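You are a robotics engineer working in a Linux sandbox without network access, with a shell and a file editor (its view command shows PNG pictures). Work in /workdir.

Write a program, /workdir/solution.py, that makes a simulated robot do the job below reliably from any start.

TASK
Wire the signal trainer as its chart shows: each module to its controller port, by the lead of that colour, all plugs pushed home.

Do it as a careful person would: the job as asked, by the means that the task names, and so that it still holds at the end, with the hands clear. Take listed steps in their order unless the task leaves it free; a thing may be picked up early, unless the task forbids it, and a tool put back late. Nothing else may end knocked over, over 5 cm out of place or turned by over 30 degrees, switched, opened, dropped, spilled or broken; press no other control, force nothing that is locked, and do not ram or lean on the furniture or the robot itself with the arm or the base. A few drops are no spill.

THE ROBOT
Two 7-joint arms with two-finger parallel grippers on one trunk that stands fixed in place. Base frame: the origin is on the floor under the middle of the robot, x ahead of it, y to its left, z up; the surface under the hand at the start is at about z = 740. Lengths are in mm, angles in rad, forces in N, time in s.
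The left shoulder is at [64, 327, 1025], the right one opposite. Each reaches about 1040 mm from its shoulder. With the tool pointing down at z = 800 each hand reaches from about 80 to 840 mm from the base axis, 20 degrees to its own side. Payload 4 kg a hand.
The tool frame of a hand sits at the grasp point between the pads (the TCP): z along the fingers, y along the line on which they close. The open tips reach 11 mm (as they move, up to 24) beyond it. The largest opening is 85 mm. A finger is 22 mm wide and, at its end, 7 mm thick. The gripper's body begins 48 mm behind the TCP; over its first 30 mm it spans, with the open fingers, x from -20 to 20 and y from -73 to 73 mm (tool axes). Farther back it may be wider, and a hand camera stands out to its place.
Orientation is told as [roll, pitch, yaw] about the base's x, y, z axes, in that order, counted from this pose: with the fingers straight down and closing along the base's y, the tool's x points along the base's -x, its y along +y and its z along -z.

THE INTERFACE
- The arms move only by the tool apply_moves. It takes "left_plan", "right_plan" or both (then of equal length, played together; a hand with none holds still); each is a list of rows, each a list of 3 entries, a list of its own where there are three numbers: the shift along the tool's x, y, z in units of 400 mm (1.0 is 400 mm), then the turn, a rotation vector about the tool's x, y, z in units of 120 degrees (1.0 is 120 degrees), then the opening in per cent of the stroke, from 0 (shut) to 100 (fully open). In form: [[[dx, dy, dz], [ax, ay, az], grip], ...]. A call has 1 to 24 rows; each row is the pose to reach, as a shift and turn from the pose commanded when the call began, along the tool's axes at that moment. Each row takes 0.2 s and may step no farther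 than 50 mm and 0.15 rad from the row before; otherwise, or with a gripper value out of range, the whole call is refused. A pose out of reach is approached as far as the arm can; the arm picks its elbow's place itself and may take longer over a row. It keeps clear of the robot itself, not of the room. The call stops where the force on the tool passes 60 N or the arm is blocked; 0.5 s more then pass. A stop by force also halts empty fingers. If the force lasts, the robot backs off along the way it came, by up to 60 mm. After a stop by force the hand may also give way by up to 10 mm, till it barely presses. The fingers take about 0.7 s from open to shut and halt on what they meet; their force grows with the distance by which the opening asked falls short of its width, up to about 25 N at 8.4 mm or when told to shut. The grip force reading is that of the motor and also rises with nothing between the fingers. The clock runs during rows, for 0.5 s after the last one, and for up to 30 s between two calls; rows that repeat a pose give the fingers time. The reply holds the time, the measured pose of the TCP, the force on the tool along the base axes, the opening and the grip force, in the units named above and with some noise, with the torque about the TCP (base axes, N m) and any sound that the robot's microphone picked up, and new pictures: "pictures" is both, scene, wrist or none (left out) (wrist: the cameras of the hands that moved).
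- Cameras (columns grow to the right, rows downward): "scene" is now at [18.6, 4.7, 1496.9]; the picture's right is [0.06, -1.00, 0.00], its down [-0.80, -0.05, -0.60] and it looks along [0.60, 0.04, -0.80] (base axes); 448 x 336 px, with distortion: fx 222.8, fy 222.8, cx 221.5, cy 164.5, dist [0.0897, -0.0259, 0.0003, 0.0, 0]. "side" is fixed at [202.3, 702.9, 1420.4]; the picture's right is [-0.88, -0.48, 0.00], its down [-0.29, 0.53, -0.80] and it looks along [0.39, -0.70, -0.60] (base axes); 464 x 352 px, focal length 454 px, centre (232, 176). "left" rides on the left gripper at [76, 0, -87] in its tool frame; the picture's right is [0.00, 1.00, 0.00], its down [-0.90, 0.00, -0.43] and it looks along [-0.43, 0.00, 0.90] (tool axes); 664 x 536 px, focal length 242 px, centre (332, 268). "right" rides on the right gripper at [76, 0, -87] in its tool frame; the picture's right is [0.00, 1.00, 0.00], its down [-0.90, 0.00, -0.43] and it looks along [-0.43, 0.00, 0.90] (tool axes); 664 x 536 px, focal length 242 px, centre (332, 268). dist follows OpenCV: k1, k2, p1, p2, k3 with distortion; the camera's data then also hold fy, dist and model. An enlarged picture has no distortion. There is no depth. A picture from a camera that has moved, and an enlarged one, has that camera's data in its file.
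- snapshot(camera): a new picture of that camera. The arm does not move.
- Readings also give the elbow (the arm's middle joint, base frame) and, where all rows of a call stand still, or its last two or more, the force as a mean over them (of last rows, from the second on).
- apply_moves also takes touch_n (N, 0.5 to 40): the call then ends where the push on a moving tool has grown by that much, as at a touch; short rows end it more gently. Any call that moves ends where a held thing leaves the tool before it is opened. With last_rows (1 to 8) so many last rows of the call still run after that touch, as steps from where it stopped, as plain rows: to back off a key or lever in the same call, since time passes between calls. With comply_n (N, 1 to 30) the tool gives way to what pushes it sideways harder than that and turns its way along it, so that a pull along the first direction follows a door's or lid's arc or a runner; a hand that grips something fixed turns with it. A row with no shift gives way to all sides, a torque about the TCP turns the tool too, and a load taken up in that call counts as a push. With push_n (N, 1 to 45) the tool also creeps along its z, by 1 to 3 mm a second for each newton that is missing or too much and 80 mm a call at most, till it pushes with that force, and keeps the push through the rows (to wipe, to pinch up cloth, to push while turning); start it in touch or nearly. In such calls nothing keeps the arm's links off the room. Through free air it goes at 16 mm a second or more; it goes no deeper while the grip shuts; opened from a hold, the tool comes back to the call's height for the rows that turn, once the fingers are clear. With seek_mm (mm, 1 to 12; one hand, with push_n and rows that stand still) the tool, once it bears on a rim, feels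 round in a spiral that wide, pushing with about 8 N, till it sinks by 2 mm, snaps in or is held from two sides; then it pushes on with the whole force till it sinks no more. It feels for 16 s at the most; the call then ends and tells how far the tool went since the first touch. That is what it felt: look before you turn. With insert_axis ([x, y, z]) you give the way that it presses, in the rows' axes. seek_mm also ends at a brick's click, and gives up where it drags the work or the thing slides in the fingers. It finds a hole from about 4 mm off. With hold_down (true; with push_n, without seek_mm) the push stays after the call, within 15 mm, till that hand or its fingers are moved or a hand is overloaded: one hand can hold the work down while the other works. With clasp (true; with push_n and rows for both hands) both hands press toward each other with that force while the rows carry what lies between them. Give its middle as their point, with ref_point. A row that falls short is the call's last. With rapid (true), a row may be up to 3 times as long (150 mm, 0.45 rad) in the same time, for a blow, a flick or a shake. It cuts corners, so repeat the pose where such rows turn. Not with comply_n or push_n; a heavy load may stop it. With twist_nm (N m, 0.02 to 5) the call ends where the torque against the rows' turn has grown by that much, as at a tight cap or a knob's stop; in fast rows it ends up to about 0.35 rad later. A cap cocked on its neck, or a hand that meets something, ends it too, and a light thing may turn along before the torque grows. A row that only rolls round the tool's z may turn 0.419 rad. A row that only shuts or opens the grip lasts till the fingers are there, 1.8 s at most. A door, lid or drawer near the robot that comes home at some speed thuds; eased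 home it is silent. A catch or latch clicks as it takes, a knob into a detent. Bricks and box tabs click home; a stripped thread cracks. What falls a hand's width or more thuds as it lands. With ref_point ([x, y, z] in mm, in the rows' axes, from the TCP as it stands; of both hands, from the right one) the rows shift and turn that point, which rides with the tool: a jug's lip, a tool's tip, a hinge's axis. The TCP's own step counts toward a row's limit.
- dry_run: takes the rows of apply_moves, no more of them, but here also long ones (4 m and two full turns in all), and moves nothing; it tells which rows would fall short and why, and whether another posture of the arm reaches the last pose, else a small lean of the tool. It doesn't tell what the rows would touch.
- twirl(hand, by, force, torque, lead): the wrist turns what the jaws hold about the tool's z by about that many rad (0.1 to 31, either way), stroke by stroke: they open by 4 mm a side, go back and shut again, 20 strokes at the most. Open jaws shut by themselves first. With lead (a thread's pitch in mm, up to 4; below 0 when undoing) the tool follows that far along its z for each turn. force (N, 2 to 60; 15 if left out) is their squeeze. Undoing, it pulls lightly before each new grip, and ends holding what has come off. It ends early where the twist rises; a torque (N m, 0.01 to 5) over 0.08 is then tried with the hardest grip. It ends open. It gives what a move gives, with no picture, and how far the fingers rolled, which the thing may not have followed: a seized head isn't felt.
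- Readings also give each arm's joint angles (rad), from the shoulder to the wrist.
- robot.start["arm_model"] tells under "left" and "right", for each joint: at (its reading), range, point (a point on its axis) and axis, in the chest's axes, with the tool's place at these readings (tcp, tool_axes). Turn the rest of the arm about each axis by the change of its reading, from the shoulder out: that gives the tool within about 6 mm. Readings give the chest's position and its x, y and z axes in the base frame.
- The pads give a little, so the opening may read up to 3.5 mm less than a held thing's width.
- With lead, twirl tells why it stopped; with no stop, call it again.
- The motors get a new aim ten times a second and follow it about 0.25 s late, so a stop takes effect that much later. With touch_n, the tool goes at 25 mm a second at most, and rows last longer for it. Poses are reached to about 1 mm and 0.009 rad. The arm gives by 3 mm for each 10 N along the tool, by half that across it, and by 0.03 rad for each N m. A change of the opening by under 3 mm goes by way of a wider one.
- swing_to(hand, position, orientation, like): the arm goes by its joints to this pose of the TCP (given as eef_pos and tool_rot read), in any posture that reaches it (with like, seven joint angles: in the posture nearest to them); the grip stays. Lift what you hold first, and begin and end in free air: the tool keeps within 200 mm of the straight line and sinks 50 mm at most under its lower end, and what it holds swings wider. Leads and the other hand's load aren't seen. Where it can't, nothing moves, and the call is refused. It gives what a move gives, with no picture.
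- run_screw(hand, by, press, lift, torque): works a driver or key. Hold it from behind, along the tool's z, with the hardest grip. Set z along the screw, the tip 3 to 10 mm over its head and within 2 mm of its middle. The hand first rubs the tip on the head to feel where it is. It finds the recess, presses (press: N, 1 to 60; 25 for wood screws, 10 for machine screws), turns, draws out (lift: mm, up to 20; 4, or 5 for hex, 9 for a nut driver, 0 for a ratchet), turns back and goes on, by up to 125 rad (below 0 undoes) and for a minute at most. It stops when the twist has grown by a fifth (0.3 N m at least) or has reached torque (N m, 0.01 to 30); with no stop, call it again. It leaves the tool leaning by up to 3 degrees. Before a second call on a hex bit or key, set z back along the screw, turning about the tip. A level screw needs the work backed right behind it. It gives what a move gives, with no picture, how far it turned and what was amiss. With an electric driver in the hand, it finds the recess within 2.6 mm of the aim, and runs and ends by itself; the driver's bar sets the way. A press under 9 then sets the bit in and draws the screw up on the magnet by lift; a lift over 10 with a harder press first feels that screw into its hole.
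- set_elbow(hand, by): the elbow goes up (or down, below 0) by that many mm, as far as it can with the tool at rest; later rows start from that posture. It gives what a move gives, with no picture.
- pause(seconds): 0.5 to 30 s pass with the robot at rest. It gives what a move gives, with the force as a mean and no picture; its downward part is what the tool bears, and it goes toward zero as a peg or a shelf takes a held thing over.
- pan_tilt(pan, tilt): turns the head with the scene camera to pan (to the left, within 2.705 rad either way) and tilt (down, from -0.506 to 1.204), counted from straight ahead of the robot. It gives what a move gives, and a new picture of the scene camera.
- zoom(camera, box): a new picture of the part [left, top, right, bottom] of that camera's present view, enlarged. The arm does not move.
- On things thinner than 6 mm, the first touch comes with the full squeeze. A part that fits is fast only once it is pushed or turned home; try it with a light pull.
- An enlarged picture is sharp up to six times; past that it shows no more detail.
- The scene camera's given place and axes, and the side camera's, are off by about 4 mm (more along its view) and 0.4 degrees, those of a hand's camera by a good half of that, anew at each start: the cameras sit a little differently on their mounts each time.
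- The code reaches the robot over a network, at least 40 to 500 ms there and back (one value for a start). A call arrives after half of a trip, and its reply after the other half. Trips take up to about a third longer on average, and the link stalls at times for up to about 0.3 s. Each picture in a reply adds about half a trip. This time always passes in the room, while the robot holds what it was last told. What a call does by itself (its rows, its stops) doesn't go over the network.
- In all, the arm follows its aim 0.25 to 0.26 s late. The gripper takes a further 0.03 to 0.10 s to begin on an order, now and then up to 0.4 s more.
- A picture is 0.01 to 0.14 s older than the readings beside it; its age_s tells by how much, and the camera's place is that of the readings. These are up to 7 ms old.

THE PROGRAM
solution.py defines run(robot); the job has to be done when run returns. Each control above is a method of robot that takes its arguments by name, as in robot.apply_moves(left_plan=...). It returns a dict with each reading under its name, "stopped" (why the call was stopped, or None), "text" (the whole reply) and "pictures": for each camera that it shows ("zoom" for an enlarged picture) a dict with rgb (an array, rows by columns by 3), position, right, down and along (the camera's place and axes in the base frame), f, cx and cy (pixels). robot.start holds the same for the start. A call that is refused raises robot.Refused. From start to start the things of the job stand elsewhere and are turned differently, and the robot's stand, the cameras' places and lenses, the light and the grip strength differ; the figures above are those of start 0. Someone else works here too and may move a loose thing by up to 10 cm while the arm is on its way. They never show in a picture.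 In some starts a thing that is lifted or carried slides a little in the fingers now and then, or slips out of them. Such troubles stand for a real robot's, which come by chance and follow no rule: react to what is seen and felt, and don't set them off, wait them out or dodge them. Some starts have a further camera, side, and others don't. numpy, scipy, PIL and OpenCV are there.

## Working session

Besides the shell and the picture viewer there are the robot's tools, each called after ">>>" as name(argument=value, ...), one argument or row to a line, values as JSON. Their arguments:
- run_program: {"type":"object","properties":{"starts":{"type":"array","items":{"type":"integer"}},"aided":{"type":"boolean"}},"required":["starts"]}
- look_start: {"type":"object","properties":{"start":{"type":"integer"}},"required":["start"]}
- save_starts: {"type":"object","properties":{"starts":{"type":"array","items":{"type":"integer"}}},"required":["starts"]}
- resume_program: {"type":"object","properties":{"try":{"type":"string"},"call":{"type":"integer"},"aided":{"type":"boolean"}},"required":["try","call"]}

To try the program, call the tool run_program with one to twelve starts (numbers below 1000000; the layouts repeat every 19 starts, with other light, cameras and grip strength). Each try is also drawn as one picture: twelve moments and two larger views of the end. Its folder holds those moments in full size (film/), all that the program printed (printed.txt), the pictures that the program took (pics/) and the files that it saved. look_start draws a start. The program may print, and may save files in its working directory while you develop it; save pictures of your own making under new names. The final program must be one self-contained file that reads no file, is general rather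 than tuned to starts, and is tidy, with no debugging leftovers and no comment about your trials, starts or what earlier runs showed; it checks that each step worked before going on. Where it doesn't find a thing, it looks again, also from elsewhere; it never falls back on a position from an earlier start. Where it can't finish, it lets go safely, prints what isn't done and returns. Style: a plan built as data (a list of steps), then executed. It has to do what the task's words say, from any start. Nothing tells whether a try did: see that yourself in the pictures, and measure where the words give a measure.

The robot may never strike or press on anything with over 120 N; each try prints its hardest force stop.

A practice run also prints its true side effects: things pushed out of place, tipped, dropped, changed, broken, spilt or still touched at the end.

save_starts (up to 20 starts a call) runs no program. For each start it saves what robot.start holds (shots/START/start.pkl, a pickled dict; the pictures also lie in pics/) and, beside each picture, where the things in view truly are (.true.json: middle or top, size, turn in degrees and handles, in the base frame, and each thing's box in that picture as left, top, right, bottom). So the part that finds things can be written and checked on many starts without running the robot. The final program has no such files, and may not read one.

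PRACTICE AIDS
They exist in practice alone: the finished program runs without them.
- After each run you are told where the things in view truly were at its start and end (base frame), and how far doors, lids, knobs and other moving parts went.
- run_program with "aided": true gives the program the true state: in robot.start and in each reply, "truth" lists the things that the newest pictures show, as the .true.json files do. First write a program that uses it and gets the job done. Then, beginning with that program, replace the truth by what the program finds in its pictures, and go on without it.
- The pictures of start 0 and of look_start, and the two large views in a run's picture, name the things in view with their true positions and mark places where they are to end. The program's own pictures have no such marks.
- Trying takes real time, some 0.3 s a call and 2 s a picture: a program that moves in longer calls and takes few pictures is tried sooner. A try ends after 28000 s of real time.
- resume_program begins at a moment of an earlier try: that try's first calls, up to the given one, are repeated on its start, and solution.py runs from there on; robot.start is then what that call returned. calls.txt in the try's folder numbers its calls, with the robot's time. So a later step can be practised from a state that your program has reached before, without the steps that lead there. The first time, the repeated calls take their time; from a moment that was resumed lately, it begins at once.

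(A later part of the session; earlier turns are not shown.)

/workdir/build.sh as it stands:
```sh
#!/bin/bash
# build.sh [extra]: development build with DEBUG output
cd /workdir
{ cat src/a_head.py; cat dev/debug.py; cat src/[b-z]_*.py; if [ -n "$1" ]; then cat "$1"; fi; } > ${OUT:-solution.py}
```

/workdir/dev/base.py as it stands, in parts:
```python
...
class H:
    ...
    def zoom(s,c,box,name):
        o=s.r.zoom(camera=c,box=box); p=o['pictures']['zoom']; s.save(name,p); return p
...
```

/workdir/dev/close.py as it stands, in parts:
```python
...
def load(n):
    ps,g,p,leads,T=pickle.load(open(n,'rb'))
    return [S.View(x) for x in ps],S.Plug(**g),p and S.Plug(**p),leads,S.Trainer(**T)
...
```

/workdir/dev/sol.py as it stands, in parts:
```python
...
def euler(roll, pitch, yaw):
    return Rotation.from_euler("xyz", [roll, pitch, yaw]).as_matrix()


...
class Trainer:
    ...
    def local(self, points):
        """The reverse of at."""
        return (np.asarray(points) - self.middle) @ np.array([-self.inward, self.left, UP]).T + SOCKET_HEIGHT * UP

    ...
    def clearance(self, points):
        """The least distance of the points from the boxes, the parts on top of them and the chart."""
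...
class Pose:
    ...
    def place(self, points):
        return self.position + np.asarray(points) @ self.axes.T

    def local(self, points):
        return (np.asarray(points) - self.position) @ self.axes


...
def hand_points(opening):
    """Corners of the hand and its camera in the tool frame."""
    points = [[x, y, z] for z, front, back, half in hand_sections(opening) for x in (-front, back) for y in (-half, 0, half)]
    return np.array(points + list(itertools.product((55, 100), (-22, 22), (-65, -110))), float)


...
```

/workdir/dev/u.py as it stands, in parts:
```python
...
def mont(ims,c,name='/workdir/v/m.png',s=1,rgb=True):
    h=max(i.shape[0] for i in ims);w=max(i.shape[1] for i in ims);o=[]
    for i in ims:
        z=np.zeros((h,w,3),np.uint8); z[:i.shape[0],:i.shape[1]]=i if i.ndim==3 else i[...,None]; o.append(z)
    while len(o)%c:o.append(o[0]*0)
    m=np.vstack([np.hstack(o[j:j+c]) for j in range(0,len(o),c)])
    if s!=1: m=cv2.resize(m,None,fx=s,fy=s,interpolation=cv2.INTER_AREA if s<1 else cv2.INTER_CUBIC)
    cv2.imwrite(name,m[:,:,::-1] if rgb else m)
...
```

```bash
cd /workdir; cat dev/close.py; ./py dev/close.py runs/011_start1/close06.pkl runs/011_start1/close07.pkl; sed -n 268,290p runs/011_start1/calls.txt; ls runs/011_start1 | grep -v close; head -c 1500 runs/011_start1/printed.txt
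```

```text
from u import *
import sys,sol as S
def load(n):
    ps,g,p,leads,T=pickle.load(open(n,'rb'))
    return [S.View(x) for x in ps],S.Plug(**g),p and S.Plug(**p),leads,S.Trainer(**T)
if __name__=='__main__':
    ims=[]
    for n in sys.argv[1:]:
        vs,g,p,leads,T=load(n)
        im=vs[2].rgb.copy()
        for k,v in leads.items():
            for q,px in zip(v,vs[2].project(v)):
                z=int(np.clip((q[2]-740)*5,0,255)); cv2.circle(im,tuple(px.astype(int).tolist()),1,(z,0,255-z) if z>20 else (255,255,255),-1)
        if p:
            a,b=vs[2].project([p.at(-14),p.at(28)]).astype(int).tolist(); cv2.line(im,a,b,(0,255,255),1)
        cv2.putText(im,n[5:],(5,20),0,.7,(255,255,255),2); ims.append(im)
    mont(ims,4,s=.6)
268 640.1 s zoom
269 642.0 s apply_moves
270 642.4 s zoom
271 644.2 s apply_moves
272 644.7 s zoom
273 646.8 s snapshot
274 650.9 s apply_moves
275 652.5 s apply_moves
276 654.4 s apply_moves
277 655.8 s apply_moves
278 657.1 s apply_moves
279 658.5 s apply_moves
280 659.8 s apply_moves
281 662.6 s apply_moves
282 664.0 s apply_moves
283 670.2 s apply_moves
284 671.6 s apply_moves
285 673.7 s apply_moves
286 679.7 s apply_moves
287 684.9 s swing_to
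288 685.4 s zoom
289 686.1 s zoom
290 695.4 s swing_to
calls.txt
film
film.png
log.txt
pics
printed.txt
solution.py
trouble, connect the red lead at LAMP and OUT B: the fingers closed to 0.1 mm
trouble, connect the red lead at LAMP and OUT B: the fingers closed to 0.1 mm
trouble, connect the red lead at LAMP and OUT B: the fingers closed to 0.1 mm
trouble, connect the red lead at LAMP and OUT B: the fingers closed to 0.1 mm
trouble, connect the red lead at LAMP and OUT B: the fingers closed to 0.1 mm
trouble, connect the red lead at LAMP and OUT B: the fingers closed to 0.1 mm
trouble, connect the blue lead at VALVE and OUT A: the fingers closed to 0.1 mm
trouble, connect the blue lead at VALVE and OUT A: the fingers closed to 0.1 mm
trouble, connect the blue lead at VALVE and OUT A: the fingers closed to 0.1 mm
trouble, connect the blue lead at VALVE and OUT A: the fingers closed to 0.1 mm
trouble, connect the blue lead at VALVE and OUT A: the fingers closed to 0.1 mm
trouble, connect the blue lead at VALVE and OUT A: the fingers closed to 0.1 mm
trouble, connect the red lead at LAMP and OUT B: the fingers closed to 0.1 mm
trouble, connect the red lead at LAMP and OUT B: the fingers closed to 0.1 mm
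trouble, connect the red lead at LAMP and OUT B: the fingers closed to 0.1 mm
trouble, connect the red lead at LAMP and OUT B: the fingers closed to 0.1 mm
trouble, connect the red lead at LAMP and OUT B: the fingers closed to 0.1 mm
trouble, connect the red lead at LAMP and OUT B: the fingers closed to 0.1 mm
trouble, connect the red lead at LAMP and OUT B: the fingers closed to 0.1 mm
troubl
```

View /workdir/v/m.png

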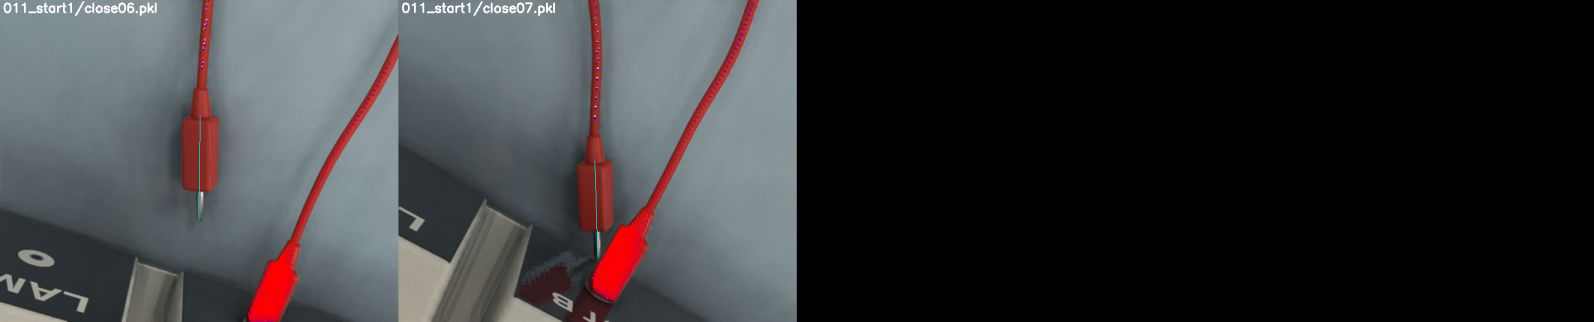

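```bash
cd /workdir; cat > solution.py <<'EOF'
import numpy as np
def show(r, tag):
    print(tag, r["time_s"], r["right_eef_pos"], r["right_tool_rot"], r["right_ft_force"], r["right_width"], r["right_finger_force"], r["stopped"])
def run(robot):
    r = robot.start
    print(r["text"][:900])
    robot.snapshot(camera="right")
    try:
        robot.snapshot(camera="side")
    except Exception as e:
        print(e)
    robot.zoom(camera="right", box=[182, 220, 482, 462])
    r = robot.apply_moves(right_plan=[[[0,0,0],[0,0,0],0.0]]*2, pictures="wrist")
    show(r, "shut"); print(r["text"][:1500])
    robot.zoom(camera="right", box=[182, 220, 482, 462])
    for t in r.get("truth", {}).get("things", []) if isinstance(r.get("truth"), dict) else r.get("truth", []):
        if "plug" in t["name"]: print(t)
EOF
```

```text
(no output)
```

>>> resume_program(
  try="011_start1",
  call=281,
  aided=true,
)

```text
start 1: the program ran to its end; ended at 660 s after 5 calls; force stops 0; side effects: red lead b is still touched; picture: runs/012_start1/film.png
truly, at the start (base frame, mm): blue lead middle [291.0, 358.0, 743.0]; blue plug middle [400.0, 356.0, 746.0], turned -115.0 degrees; blue plug middle [362.0, 275.0, 746.0], turned -115.0 degrees; green lead middle [266.0, 144.0, 743.0]; green plug middle [365.0, 192.0, 746.0], turned -88.0 degrees; green plug middle [368.0, 102.0, 746.0], turned -88.0 degrees; red lead middle [352.0, -5.0, 743.0]; red plug middle [453.0, 37.0, 746.0], turned -92.0 degrees; red plug middle [451.0, -53.0, 746.0], turned -92.0 degrees; yellow lead middle [335.0, -97.0, 743.0]; yellow plug middle [445.0, -104.0, 746.0], turned -117.0 degrees; yellow plug middle [403.0, -184.0, 746.0], turned -117.0 degrees; folded orange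 t-shirt middle [424.0, 678.0, 769.0], turned -89.0 degrees; folded orange t-shirt middle [431.0, 681.0, 749.0], turned -91.0 degrees
truly, at the end (base frame, mm): blue lead middle [290.0, 358.0, 743.0]; blue plug middle [400.0, 356.0, 746.0], turned -115.0 degrees; blue plug middle [362.0, 275.0, 748.0], turned -115.0 degrees; green lead middle [411.0, 221.0, 766.0]; green plug middle [488.0, 340.0, 785.0], turned -90.0 degrees; green plug middle [488.0, 102.0, 785.0], turned -91.0 degrees; red lead middle [373.0, -33.0, 755.0]; red plug middle [488.0, -14.0, 785.0], turned -90.0 degrees; red plug middle [452.0, -57.0, 746.0], turned -72.0 degrees; yellow lead middle [392.0, 203.0, 763.0]; yellow plug middle [488.0, 250.0, 785.0], turned -90.0 degrees; yellow plug middle [488.0, 154.0, 785.0], turned -90.0 degrees; folded orange t-shirt middle [424.0, 678.0, 769.0], turned -89.0 degrees; folded orange t-shirt middle [431.0, 681.0, 749.0], turned -91.0 degrees
0.0, -0.183, 0.305]
right_ft_force: [-0.6, 0.2, 0.4]
right_ft_torque: [0.02, 0.03, -0.01]
right_width: 24.2
right_finger_force: 0.1
right_joint angles: [0.386, 0.737, -0.389, 1.957, 0.834, 0.44, 2.033]
right_elbow: [324.5, -228.8, 1336.1]
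right joints allow a turn about the tool's z of: [6.283, -1.396]
chest position: [0.0, -0.1, 1024.7]
chest axes: [[1.0, 0.0, 0.0], [0.0, 1.0, 0.0], [0.0, 0.0, 1.0]]
head pan, tilt: [0.0, 0.902]
shut 658.7 [441.9, -60.6, 766.8] [0.0, -0.185, 0.314] [0.6, -0.1, 2.2] 13.0 29.6 None
time_s: 658.7
left_eef_pos: [350.0, 519.9, 1050.2]
left_tool_rot: [-0.002, -0.003, 0.799]
left_ft_force: [0.0, 0.8, 0.2]
left_mean force: [0.16, -0.12, 0.13]
left_ft_torque: [0.0, -0.02, -0.02]
left_width: 24.0
left_finger_force: 0.0
left_joint angles: [-1.419, 0.208, -0.998, 1.716, 0.18, 1.312, 2.728]
left_elbow: [65.0, 411.5, 1437.8]
right_eef_pos: [441.9, -60.6, 766.8]
right_tool_rot: [0.0, -0.185, 0.314]
right_ft_force: [0.6, -0.1, 2.2]
right_mean force: [-0.18, -0.21, 1.32]
right_ft_torque: [0.0, -0.03, 0.0]
right_width: 13.0
right_finger_force: 29.6
right_joint angles: [0.384, 0.737, -0.391, 1.958, 0.838, 0.44, 2.039]
right_elbow: [322.9, -228.6, 1339.4]
right joints allow a turn about the tool's z of: [6.283, -1.396]
chest position: [0.0, -0.1, 1024.7]
chest axes: [[1.0, 0.0, 0.0], [0.0, 1.0, 0.0], [0.0, 0.0, 1.0]]
head pan, tilt: [0.0, 0.902]
{'name': 'blue plug', 'centre': [400.0, 356.0, 746.0], 'size': [13.0, 13.0, 52.0], 'yaw': -115.0, 'tilt': 90, 'foot_top_z': [740.0, 753.0]}
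{'name': 'blue plug', 'centre': [362.0, 275.0, 748.0], 'size': [13.0, 13.0, 52.0], 'yaw': -115.0, 'tilt': 90, 'foot_top_z': [741.0, 754.0]}
{'name': 'green plug', 'centre': [488.0, 340.0, 785.0], 'size': [13.0, 13.0, 52.0], 'yaw': -90.0, 'tilt': 91, 'foot_top_z': [778.0, 792.0]}
{'name': 'green plug', 'centre': [488.0, 102.0, 785.0], 'size': [13.0, 13.0, 52.0], 'yaw': -91.0, 'tilt': 90, 'foot_top_z': [778.0, 792.0]}
{'name': 'red plug', 'centre': [488.0, -14.0, 785.0], 'size': [13.0, 13.0, 52.0], 'yaw': -90.0, 'tilt': 90, 'foot_top_z': [778.0, 792.0]}
{'name': 'red plug', 'centre': [452.0, -57.0, 746.0], 'size': [13.0, 13.0, 52.0], 'yaw': -72.0, 'tilt': 90, 'foot_top_z': [740.0, 753.0]}
{'name': 'yellow plug', 'centre': [488.0, 250.0, 785.0], 'size': [13.0, 13.0, 52.0], 'yaw': -90.0, 'tilt': 90, 'foot_top_z': [778.0, 792.0]}
{'name': 'yellow plug', 'centre': [488.0, 154.0, 785.0], 'size': [13.0, 13.0, 52.0], 'yaw': -90.0, 'tilt': 90, 'foot_top_z': [778.0, 792.0]}
```

```bash
cd /workdir; ls runs/012_start1/pics | tail -14; cat dev/u.py; head -c 1200 runs/012_start1/printed.txt
```

```text
326_right.json
326_right.png
327_side.json
327_side.png
328_zoom.json
328_zoom.png
329_right.json
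329_right.png
330_zoom.json
330_zoom.png
import pickle,cv2,numpy as np,json,glob,os
def L(n): return pickle.load(open(n+'.pkl','rb'))[0]
def LP(n):
    p=json.load(open(n+'.json'))
    for k in ('position','right','down','along'): p[k]=np.array(p[k])
    p['rgb']=cv2.imread(n+'.png')[:,:,::-1].copy(); return p
def ray(p,u,v):
    d=p['along']+p['right']*(u-p['cx'])/p['f']+p['down']*(v-p['cy'])/p['f']; return d/np.linalg.norm(d)
def proj(p,X):
    d=np.asarray(X,float)-p['position']; z=d@p['along']
    return np.stack([p['cx']+p['f']*(d@p['right'])/z,p['cy']+p['f']*(d@p['down'])/z],-1)
def tri(obs):
    A=np.zeros((3,3));b=np.zeros(3)
    for p,u,v in obs:
        d=ray(p,u,v);M=np.eye(3)-np.outer(d,d);A+=M;b+=M@p['position']
    X=np.linalg.solve(A,b); return X,[np.round(proj(p,X)-[u,v],1) for p,u,v in obs]
def onz(p,u,v,z):
    d=ray(p,u,v); return p['position']+d*(z-p['position'][2])/d[2]
def ortho(p,o,a,b,na,nb,res):
    g=np.asarray(o,float)+np.arange(na)[None,:,None]*res*np.asarray(a,float)+np.arange(nb)[:,None,None]*res*np.asarray(b,float)
    uv=proj(p,g).astype(np.float32); return cv2.remap(p['rgb'],uv[...,0],uv[...,1],cv2.INTER_CUBIC)
def mont(ims,c,name='/workdir/v/m.png',s=1,rgb=True):
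    h=max(i.shape[0] for i in ims);w=max(i.shape[1] for i in ims);o=[]
    for i in ims:
        z=np.zeros((h,w,3),np.uint8); z[:i.shape[0],:i.shape[1]]=i if i.ndim==3 else i[...,None]; o.append(z)
    while len(o)%c:o.append(o[0]*0)
    m=np.vstack([np.hstack(o[j:j+c]) for j in range(0,len(o),c)])
    if s!=1: m=cv2.resize(m,None,fx=s,fy=s,interpolation=cv2.INTER_AREA if s<1 else cv2.INTER_CUBIC)
    cv2.imwrite(name,m[:,:,::-1] if rgb else m)
def overlay(sol,view,plug,half=None):
    im=view.rgb.copy(); h,w=im.shape[:2]
    px=sol.outline(view,plug.colour).astype(int); im[px[:,1],px[:,0]]=[255,255,255]
    yy,xx=np.mgrid[:h,:w]; d=sol.outside_by(view,plug,np.stack([xx.ravel(),yy.ravel()],1).astype(float)).reshape(h,w)
    for c in cv2.findContours((d<0).astype(np.uint8),cv2.RETR_LIST,cv2.CHAIN_APPROX_NONE)[0]: im[c[:,0,1],c[:,0,0]]=[0,255,255]
    cv2.circle(im,tuple(view.project(plug.at(sol.PIN_TIP)).round().astype(int).tolist()),2,(255,0,255),-1)
    if half:
        u,v=view.project(plug.middle).astype(int); im=im[max(0,v-half):v+half,max(0,u-half):u+half]
    return im
time_s: 655.2
left_eef_pos: [350.1, 519.9, 1050.2]
left_tool_rot: [-0.002, -0.003, 0.799]
left_ft_force: [0.4, 0.1, 0.2]
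left_ft_torque: [0.02, -0.03, 0.0]
left_width: 24.0
left_finger_force: 0.0
left_joint angles: [-1.419, 0.208, -0.998, 1.716, 0.18, 1.312, 2.728]
left_elbow: [65.0, 411.5, 1437.8]
right_eef_pos: [441.8, -60.8, 766.4]
right_tool_rot: [0.0, -0.183, 0.305]
right_ft_force: [-0.6, 0.2, 0.4]
right_ft_torque: [0.02, 0.03, -0.01]
right_width: 24.2
right_finger_force: 0.1
right_joint angles: [0.386, 0.737, -0.389, 1.957, 0.834, 0.44, 2.033]
right_elbow: [324.5, -228.8, 1336.1]
right joints allow a turn about the tool's z of: [6.283, -1.396]
chest position: [0.0, -0.1, 1024.7]
chest axes: [[1.0, 0.0, 0.0], [0.0, 1.0, 0.0], [0.0, 0.0, 1.0]]
head pan, tilt: [0.0, 0.902]
shut 658.7 [441.9, -60.6, 766.8] [0.0, -0.185, 0.314] [0.6, -0.1, 2.2] 13.0 29.6 None
time_s: 658.7
left_eef_pos: [350.0, 519.9, 1050.2]
left_tool_rot: [-0.002, -0.003, 0.799]
left_ft_force: [0.0, 0.8, 0.2]
left_mean force: [0.16, -0.12, 0.13]
left_ft_torque: [0.0, -0.02, -0.02]
left_width: 24.0
left_finger_force: 0.0
left_joint angles: [-1.419, 0.208, -0.998, 1.716, 0.18, 1.312, 2.728]
left_elbow: [65.0, 411.
```

```bash
cd /workdir; ./py -c "
from u import *
ims=[cv2.imread('runs/012_start1/pics/'+n+'.png') for n in ('326_right','327_side','328_zoom','330_zoom')]
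ims+=[cv2.imread('runs/011_start1/film/02_892s.png')]
mont(ims,3,rgb=False,s=.8)"
```

```text
(no output)
```

View /workdir/v/m.png

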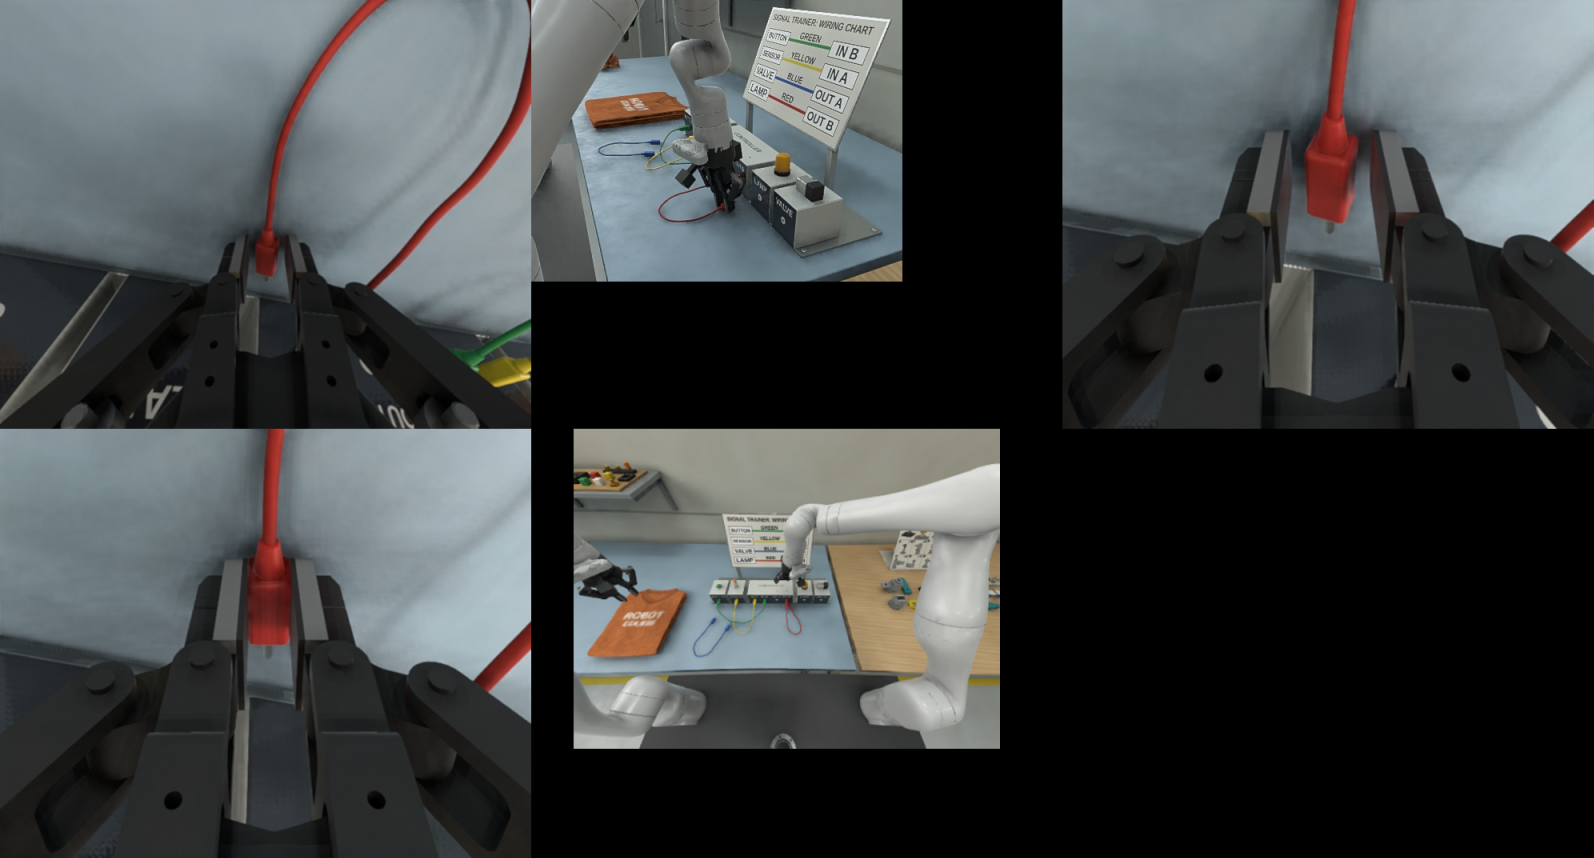

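```bash
cd /workdir; cat > solution.py <<'EOF'
import numpy as np
def show(r, tag):
    print(tag, r["time_s"], r["right_eef_pos"], r["right_tool_rot"], r["right_ft_force"], r["right_width"], r["right_finger_force"], r.get("stopped"))
def run(robot):
    r = robot.start
    show(r, "start")
    robot.snapshot(camera="right")
EOF
```

```text
(no output)
```

>>> resume_program(
  try="011_start1",
  call=282,
)

```text
start 1: the program ran to its end; ended at 658 s after 1 calls; force stops 0; side effects: red lead b is still touched; picture: runs/013_start1/film.png
truly, at the start (base frame, mm): blue lead middle [291.0, 358.0, 743.0]; blue plug middle [400.0, 356.0, 746.0], turned -115.0 degrees; blue plug middle [362.0, 275.0, 746.0], turned -115.0 degrees; green lead middle [266.0, 144.0, 743.0]; green plug middle [365.0, 192.0, 746.0], turned -88.0 degrees; green plug middle [368.0, 102.0, 746.0], turned -88.0 degrees; red lead middle [352.0, -5.0, 743.0]; red plug middle [453.0, 37.0, 746.0], turned -92.0 degrees; red plug middle [451.0, -53.0, 746.0], turned -92.0 degrees; yellow lead middle [335.0, -97.0, 743.0]; yellow plug middle [445.0, -104.0, 746.0], turned -117.0 degrees; yellow plug middle [403.0, -184.0, 746.0], turned -117.0 degrees; folded orange t-shirt middle [424.0, 678.0, 769.0], turned -89.0 degrees; folded orange t-shirt middle [431.0, 681.0, 749.0], turned -91.0 degrees
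truly, at the end (base frame, mm): blue lead middle [290.0, 358.0, 743.0]; blue plug middle [400.0, 356.0, 746.0], turned -115.0 degrees; blue plug middle [362.0, 275.0, 748.0], turned -115.0 degrees; green lead middle [411.0, 221.0, 766.0]; green plug middle [488.0, 340.0, 785.0], turned -90.0 degrees; green plug middle [488.0, 102.0, 785.0], turned -91.0 degrees; red lead middle [373.0, -33.0, 755.0]; red plug middle [452.0, -57.0, 746.0], turned -72.0 degrees; yellow lead middle [392.0, 203.0, 763.0]; yellow plug middle [488.0, 250.0, 785.0], turned -90.0 degrees; yellow plug middle [488.0, 154.0, 785.0], turned -90.0 degrees; folded orange t-shirt middle [424.0, 678.0, 769.0], turned -89.0 degrees; folded orange t-shirt middle [431.0, 681.0, 749.0], turned -91.0 degrees
start 656.8 [441.9, -60.5, 766.7] [-0.002, -0.183, 0.314] [0.3, 0.4, 2.2] 12.9 29.9 None
```

```bash
cd /workdir; OUT=dev/sol.py ./build.sh; ./py -c "
from close import *
vs,g,p,leads,T=load('runs/011_start1/close06.pkl')
pose=S.Pose(np.array([441.8,-60.8,766.4]),S.euler(0,-0.183,0.305)@S.TOOL_DOWN)
q=pose.local(leads['red']); q=q[(np.abs(q[:,1])>15)]
for x0 in range(-50,50,10):
    m=(q[:,0]>=x0)&(q[:,0]<x0+10)
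    if m.any(): print(x0,q[m].mean(0).round(1),q[m].std(0).round(1))
print(T.table, T.local(pose.position), T.clearance(pose.place(S.hand_points(24))))
"; ./py dev/st.py runs/011_* | tail -12; grep -B8 -A2 "something lies" runs/011_start2/log.txt | cut -c1-200 | head -50
```

```text
-50 [-45.7  31.7 -18.2] [ 2.8  3.6 12.6]
-40 [-37.5  33.4 -23.6] [ 2.   3.4 11.7]
-30 [-25.2  40.5 -12.3] [2.8 1.2 2.4]
-20 [-14.8  44.8 -11.4] [2.9 1.5 1.9]
-10 [ -5.3  48.9 -12.1] [3.1 1.7 2.5]
0 [  5.1  54.9 -10.9] [3.  1.9 2.4]
10 [ 14.9  61.  -10. ] [2.7 1.8 2.4]
20 [22.9 65.1 -9.8] [1.8 1.3 2.7]
739.2921461583239 [  57.71 -130.01   27.11] 24.68727923697827
011_start15 yellow SENSOR w12.8 true  4 est  2.5 e(0.2 0.1) g(-2.1 -0.1) tip -0.6 gtip -2.1 ring -0.9 seek0 dz1.2 dy-0.1 fail0
011_start17 red    OUT B  w13.3 true -2 est  0.4 e(-1.8 0.7) g(-1.6 0.5) tip  1.8 gtip  1.5 ring  0.3 seek1 dz2.3 dy0.3 fail0
011_start17 blue   VALVE  w13.0 true  8 est  5.5 e(-1.9 1.0) g(-1.3 1.0) tip -0.2 gtip -2.9 ring  0.1 seek0 dz1.2 dy0.0 fail0
011_start18 green  IN B   w12.9 true  2 est  2.4 e(-1.4 1.4) g(-1.0 1.9) tip  1.6 gtip  0.9 ring  0.2 seek1 dz2.3 dy-0.8 fail0
94 true pitch -0.02127659574468085 1.656571205091211 est-true 0.03617021276595745 1.063799999582967
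tip -0.19551538885214256 0.8076593184336114 gtip 0.47199345086294503 1.330329640284723 ring -0.03202127659574469 0.3539731321311135 seeks 2.0 dz 0.5232978723404255 0.5984597042868028
red 0.1 1.3 -0.1 0.5
yellow -0.3 1.0 -0.4 0.6
green 0.1 0.9 -0.1 0.6
blue 0.3 1.0 -0.2 0.4
  # fit [475.62  99.46 745.84] [  0.1  -0.5 -13.2] 1.0
  # truth err [-1.43  0.   -0.14] None yaw -0.2 tilt 90 0.5
  # saved 6 {'red': 0, 'yellow': 1924, 'green': 864, 'blue': 82}
  # rest [ 90.   -25.     6.35] -0.010981577556931531 62.177166226839255
  # set aside right 3.6 15.6 [21.29 80.9  20.06]
  # split swing [19. 23. 13. 16. 18. 22. 24. 25. 42. 43. 56.]
    ### 562.0 apply_moves ["stopped in row 6 (right hand): the force on the tool changed by as much as was asked; the commanded pose now lies on the row's line, as far along as t"]
  # touched [-3.18  0.04 12.85]
  # TROUBLE something lies under the fingers 
  # ===== connect the blue lead at VALVE and OUT A 572.4
  # survey {'green': [(151, 38, -6), (139, 129, -6)], 'blue': [(93, 91, -12), (78, 182, -6)]} seated 4
--
  # saved 7 {'red': 0, 'yellow': 322, 'green': 2088, 'blue': 66}
  # fit [475.96  99.84 745.48] [ -0.9  -0.2 -13.4] 1.0
  # truth err [-1.1  -0.62 -0.52] None yaw -0.4 tilt 90 0.2
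  # saved 8 {'red': 0, 'yellow': 1135, 'green': 768, 'blue': 57}
  # rest [ 90.   -25.     6.35] -0.010981577556931531 62.177166226839255
  # set aside right 3.6 15.6 [29.54 81.   20.06]
    ### 628.3 apply_moves ["stopped in row 6 (right hand): the force on the tool changed by as much as was asked; the commanded pose now lies on the row's line, as far along as t"]
  # touched [ 2.97 -0.15 12.35]
  # TROUBLE something lies under the fingers 
  # ===== connect the blue lead at VALVE and OUT A 639.6
  # split swing [ 64.  34.  28.  20.  27.  47.  77. 113. 137. 137. 175.]
```

```bash
cd /workdir; ./py dev/close.py runs/011_start2/close0[5-9].pkl runs/011_start2/close1[0-2].pkl; grep -E "=====|TROUBLE|set aside|saved|target|survey" runs/011_start2/log.txt | cut -c1-170 | sed -n 18,60p; grep -n "def trace_leads" -A45 src/c_plug.py
```

```text
  # ===== connect the blue lead at VALVE and OUT A 498.7
  # survey {'green': [(151, 38, -6), (140, 129, -6)], 'blue': [(93, 91, -12), (73, 178, -12)]} seated 4
  # saved 5 {'red': 0, 'yellow': 294, 'green': 2039, 'blue': 74}
  # saved 6 {'red': 0, 'yellow': 1924, 'green': 864, 'blue': 82}
  # set aside right 3.6 15.6 [21.29 80.9  20.06]
  # TROUBLE something lies under the fingers 
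  # ===== connect the blue lead at VALVE and OUT A 572.4
  # survey {'green': [(151, 38, -6), (139, 129, -6)], 'blue': [(93, 91, -12), (78, 182, -6)]} seated 4
  # saved 7 {'red': 0, 'yellow': 322, 'green': 2088, 'blue': 66}
  # saved 8 {'red': 0, 'yellow': 1135, 'green': 768, 'blue': 57}
  # set aside right 3.6 15.6 [29.54 81.   20.06]
  # TROUBLE something lies under the fingers 
  # ===== connect the blue lead at VALVE and OUT A 639.6
  # survey {'green': [(151, 38, -6), (139, 129, -6)], 'blue': [(92, 91, -12), (75, 185, -6)]} seated 4
  # saved 9 {'red': 0, 'yellow': 330, 'green': 2036, 'blue': 50}
  # saved 10 {'red': 0, 'yellow': 1428, 'green': 453, 'blue': 56}
  # set aside right 3.6 15.6 [-28.7    4.5   18.35]
  # ===== connect the blue lead at VALVE and OUT A 722.2
  # survey {'green': [(151, 38, -6), (139, 129, -6)], 'blue': [(92, 91, -12), (116, 230, 12)]} seated 4
  # saved 11 {'red': 0, 'yellow': 358, 'green': 1918, 'blue': 43}
  # saved 12 {'red': 0, 'yellow': 199, 'green': 0, 'blue': 57}
  # target Target(colour='blue', socket='VALVE', mate='OUT A') [116.02 229.88   5.8 ]
  # ===== connect the blue lead at VALVE and OUT A 869.7
  # survey {'green': [(151, 38, -6), (144, 130, 0)], 'blue': [(190, -77, 78)]} seated 5
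  # saved 13 {'red': 180, 'yellow': 0, 'green': 0, 'blue': 67}
  # target Target(colour='blue', socket='OUT A', mate='VALVE') [192.4  -75.42   9.47]
  # ===== connect the green lead at BUTTON and IN B 960.1
  # survey {'green': [(151, 38, -6), (141, 131, 0)]} seated 6
  # saved 14 {'red': 0, 'yellow': 45, 'green': 68, 'blue': 0}
  # target Target(colour='green', socket='IN B', mate='BUTTON') [153.44  39.27   6.69]
  # ===== connect the green lead at BUTTON and IN B 1096.2
  # survey {'green': [(163, 228, 72)]} seated 7
  # saved 15 {'red': 0, 'yellow': 70, 'green': 64, 'blue': 0}
  # target Target(colour='green', socket='BUTTON', mate='IN B') [161.74 226.59   8.94]
  # ===== check the blue lead at VALVE 1187.1
  # ===== check the red lead at LAMP 1200.3
  # ===== check the red lead at OUT B 1211.8
  # ===== check the blue lead at OUT A 1223.0
  # ===== check the green lead at IN B 1233.6
  # ===== check the yellow lead at IN A 1244.5
  # ===== check the yellow lead at SENSOR 1262.8
  # ===== check the green lead at BUTTON 1274.2
  # survey {} seated 8
175:def trace_leads(views, place, table, plug):
176-    """Points along the middle of each lead round the place, by colour.  The plug, if any, is left out."""
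177-    level = grid([*place[:2], table], [1, 0, 0], [0, 1, 0], 81, 81, 1.5)
178-    points = level + np.arange(1.8, 90, 1.5)[:, None, None, None] * UP
179-    insides, hiddens = [], []
180-    for view in views:
181-        def sampled(image):
182-            return view.sample(image, points.reshape(-1, *level.shape[1:])).reshape(points.shape[:3])
183-
184-        blank = np.zeros(view.rgb.shape[:2], np.float32)
185-        if plug is not None:
186-            rows, columns = np.nonzero(cv2.dilate(view.mask(plug.colour), np.ones((3, 3))))
187-            blank[rows, columns] = outside_by(view, plug, np.column_stack([columns, rows])) < 1.5
188-        size = view.depth(place) / view.f
189-        masks = {colour: (view.mask(colour) > blank).astype(np.uint8) for colour in COLOURS}
190-        insides.append({c: sampled(np.minimum(size * cv2.distanceTransform(mask, cv2.DIST_L2, 3), CABLE_RADIUS))
191-                        for c, mask in masks.items()})
192-        hiddens.append({c: sampled(cv2.dilate(blank + sum(masks.values()) - mask, np.ones((5, 5)))) > 0.5
193-                        for c, mask in masks.items()})
194-    leads = {}
195-    for colour in COLOURS:
196-        inside, hidden = np.array([i[colour] for i in insides]), np.array([h[colour] for h in hiddens])
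197-        seen = inside > 0.4
198-        possible = (seen | hidden).all(0) & (seen.sum(0) >= 2) & ndimage.maximum_filter(seen.all(0), (9, 17, 17))
199-        score = inside.sum(0) / np.maximum(seen.sum(0), 1) * possible
200-        leads[colour] = points[(score > 0.9) & (score > ndimage.maximum_filter(score, (15, 5, 5)) - 0.25)]
201-    return leads
202-
203-
204-class Survey:
205-    """What views from above show of the table before the trainer."""
206-
207-    def __init__(self, views, trainer, seated):
208-        self.points = grid(trainer.at(170, 0, BODY_RADIUS), [1, 0, 0], [0, 1, 0], 230, 540, 1.0)
209-        self.before, left = np.moveaxis(trainer.local(self.points), -1, 0)[:2]
210-        self.seated_colours = set(seated.values())
211-        self.covers, self.loose, self.gaps = {}, {}, {}
212-        for colour in COLOURS:
213-            sockets = [trainer.offset(label) for label in seated if seated[label] == colour]
214-            free = self.before > 0
215-            for socket in sockets:
216-                free &= (self.before > 25) | (np.abs(left - socket) > 28)
217-            self.loose[colour] = spot_plugs(views, colour, self.points, free)[:2 - len(sockets)]
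218-            cover = np.max([view.sample(view.mask(colour), self.points) for view in views], axis=0)
219-            self.covers[colour] = (cover > 0.4) & (self.before > 0) & (self.before < TABLE_DEPTH)
220-            taken = self.covers[colour].astype(np.uint8)
```

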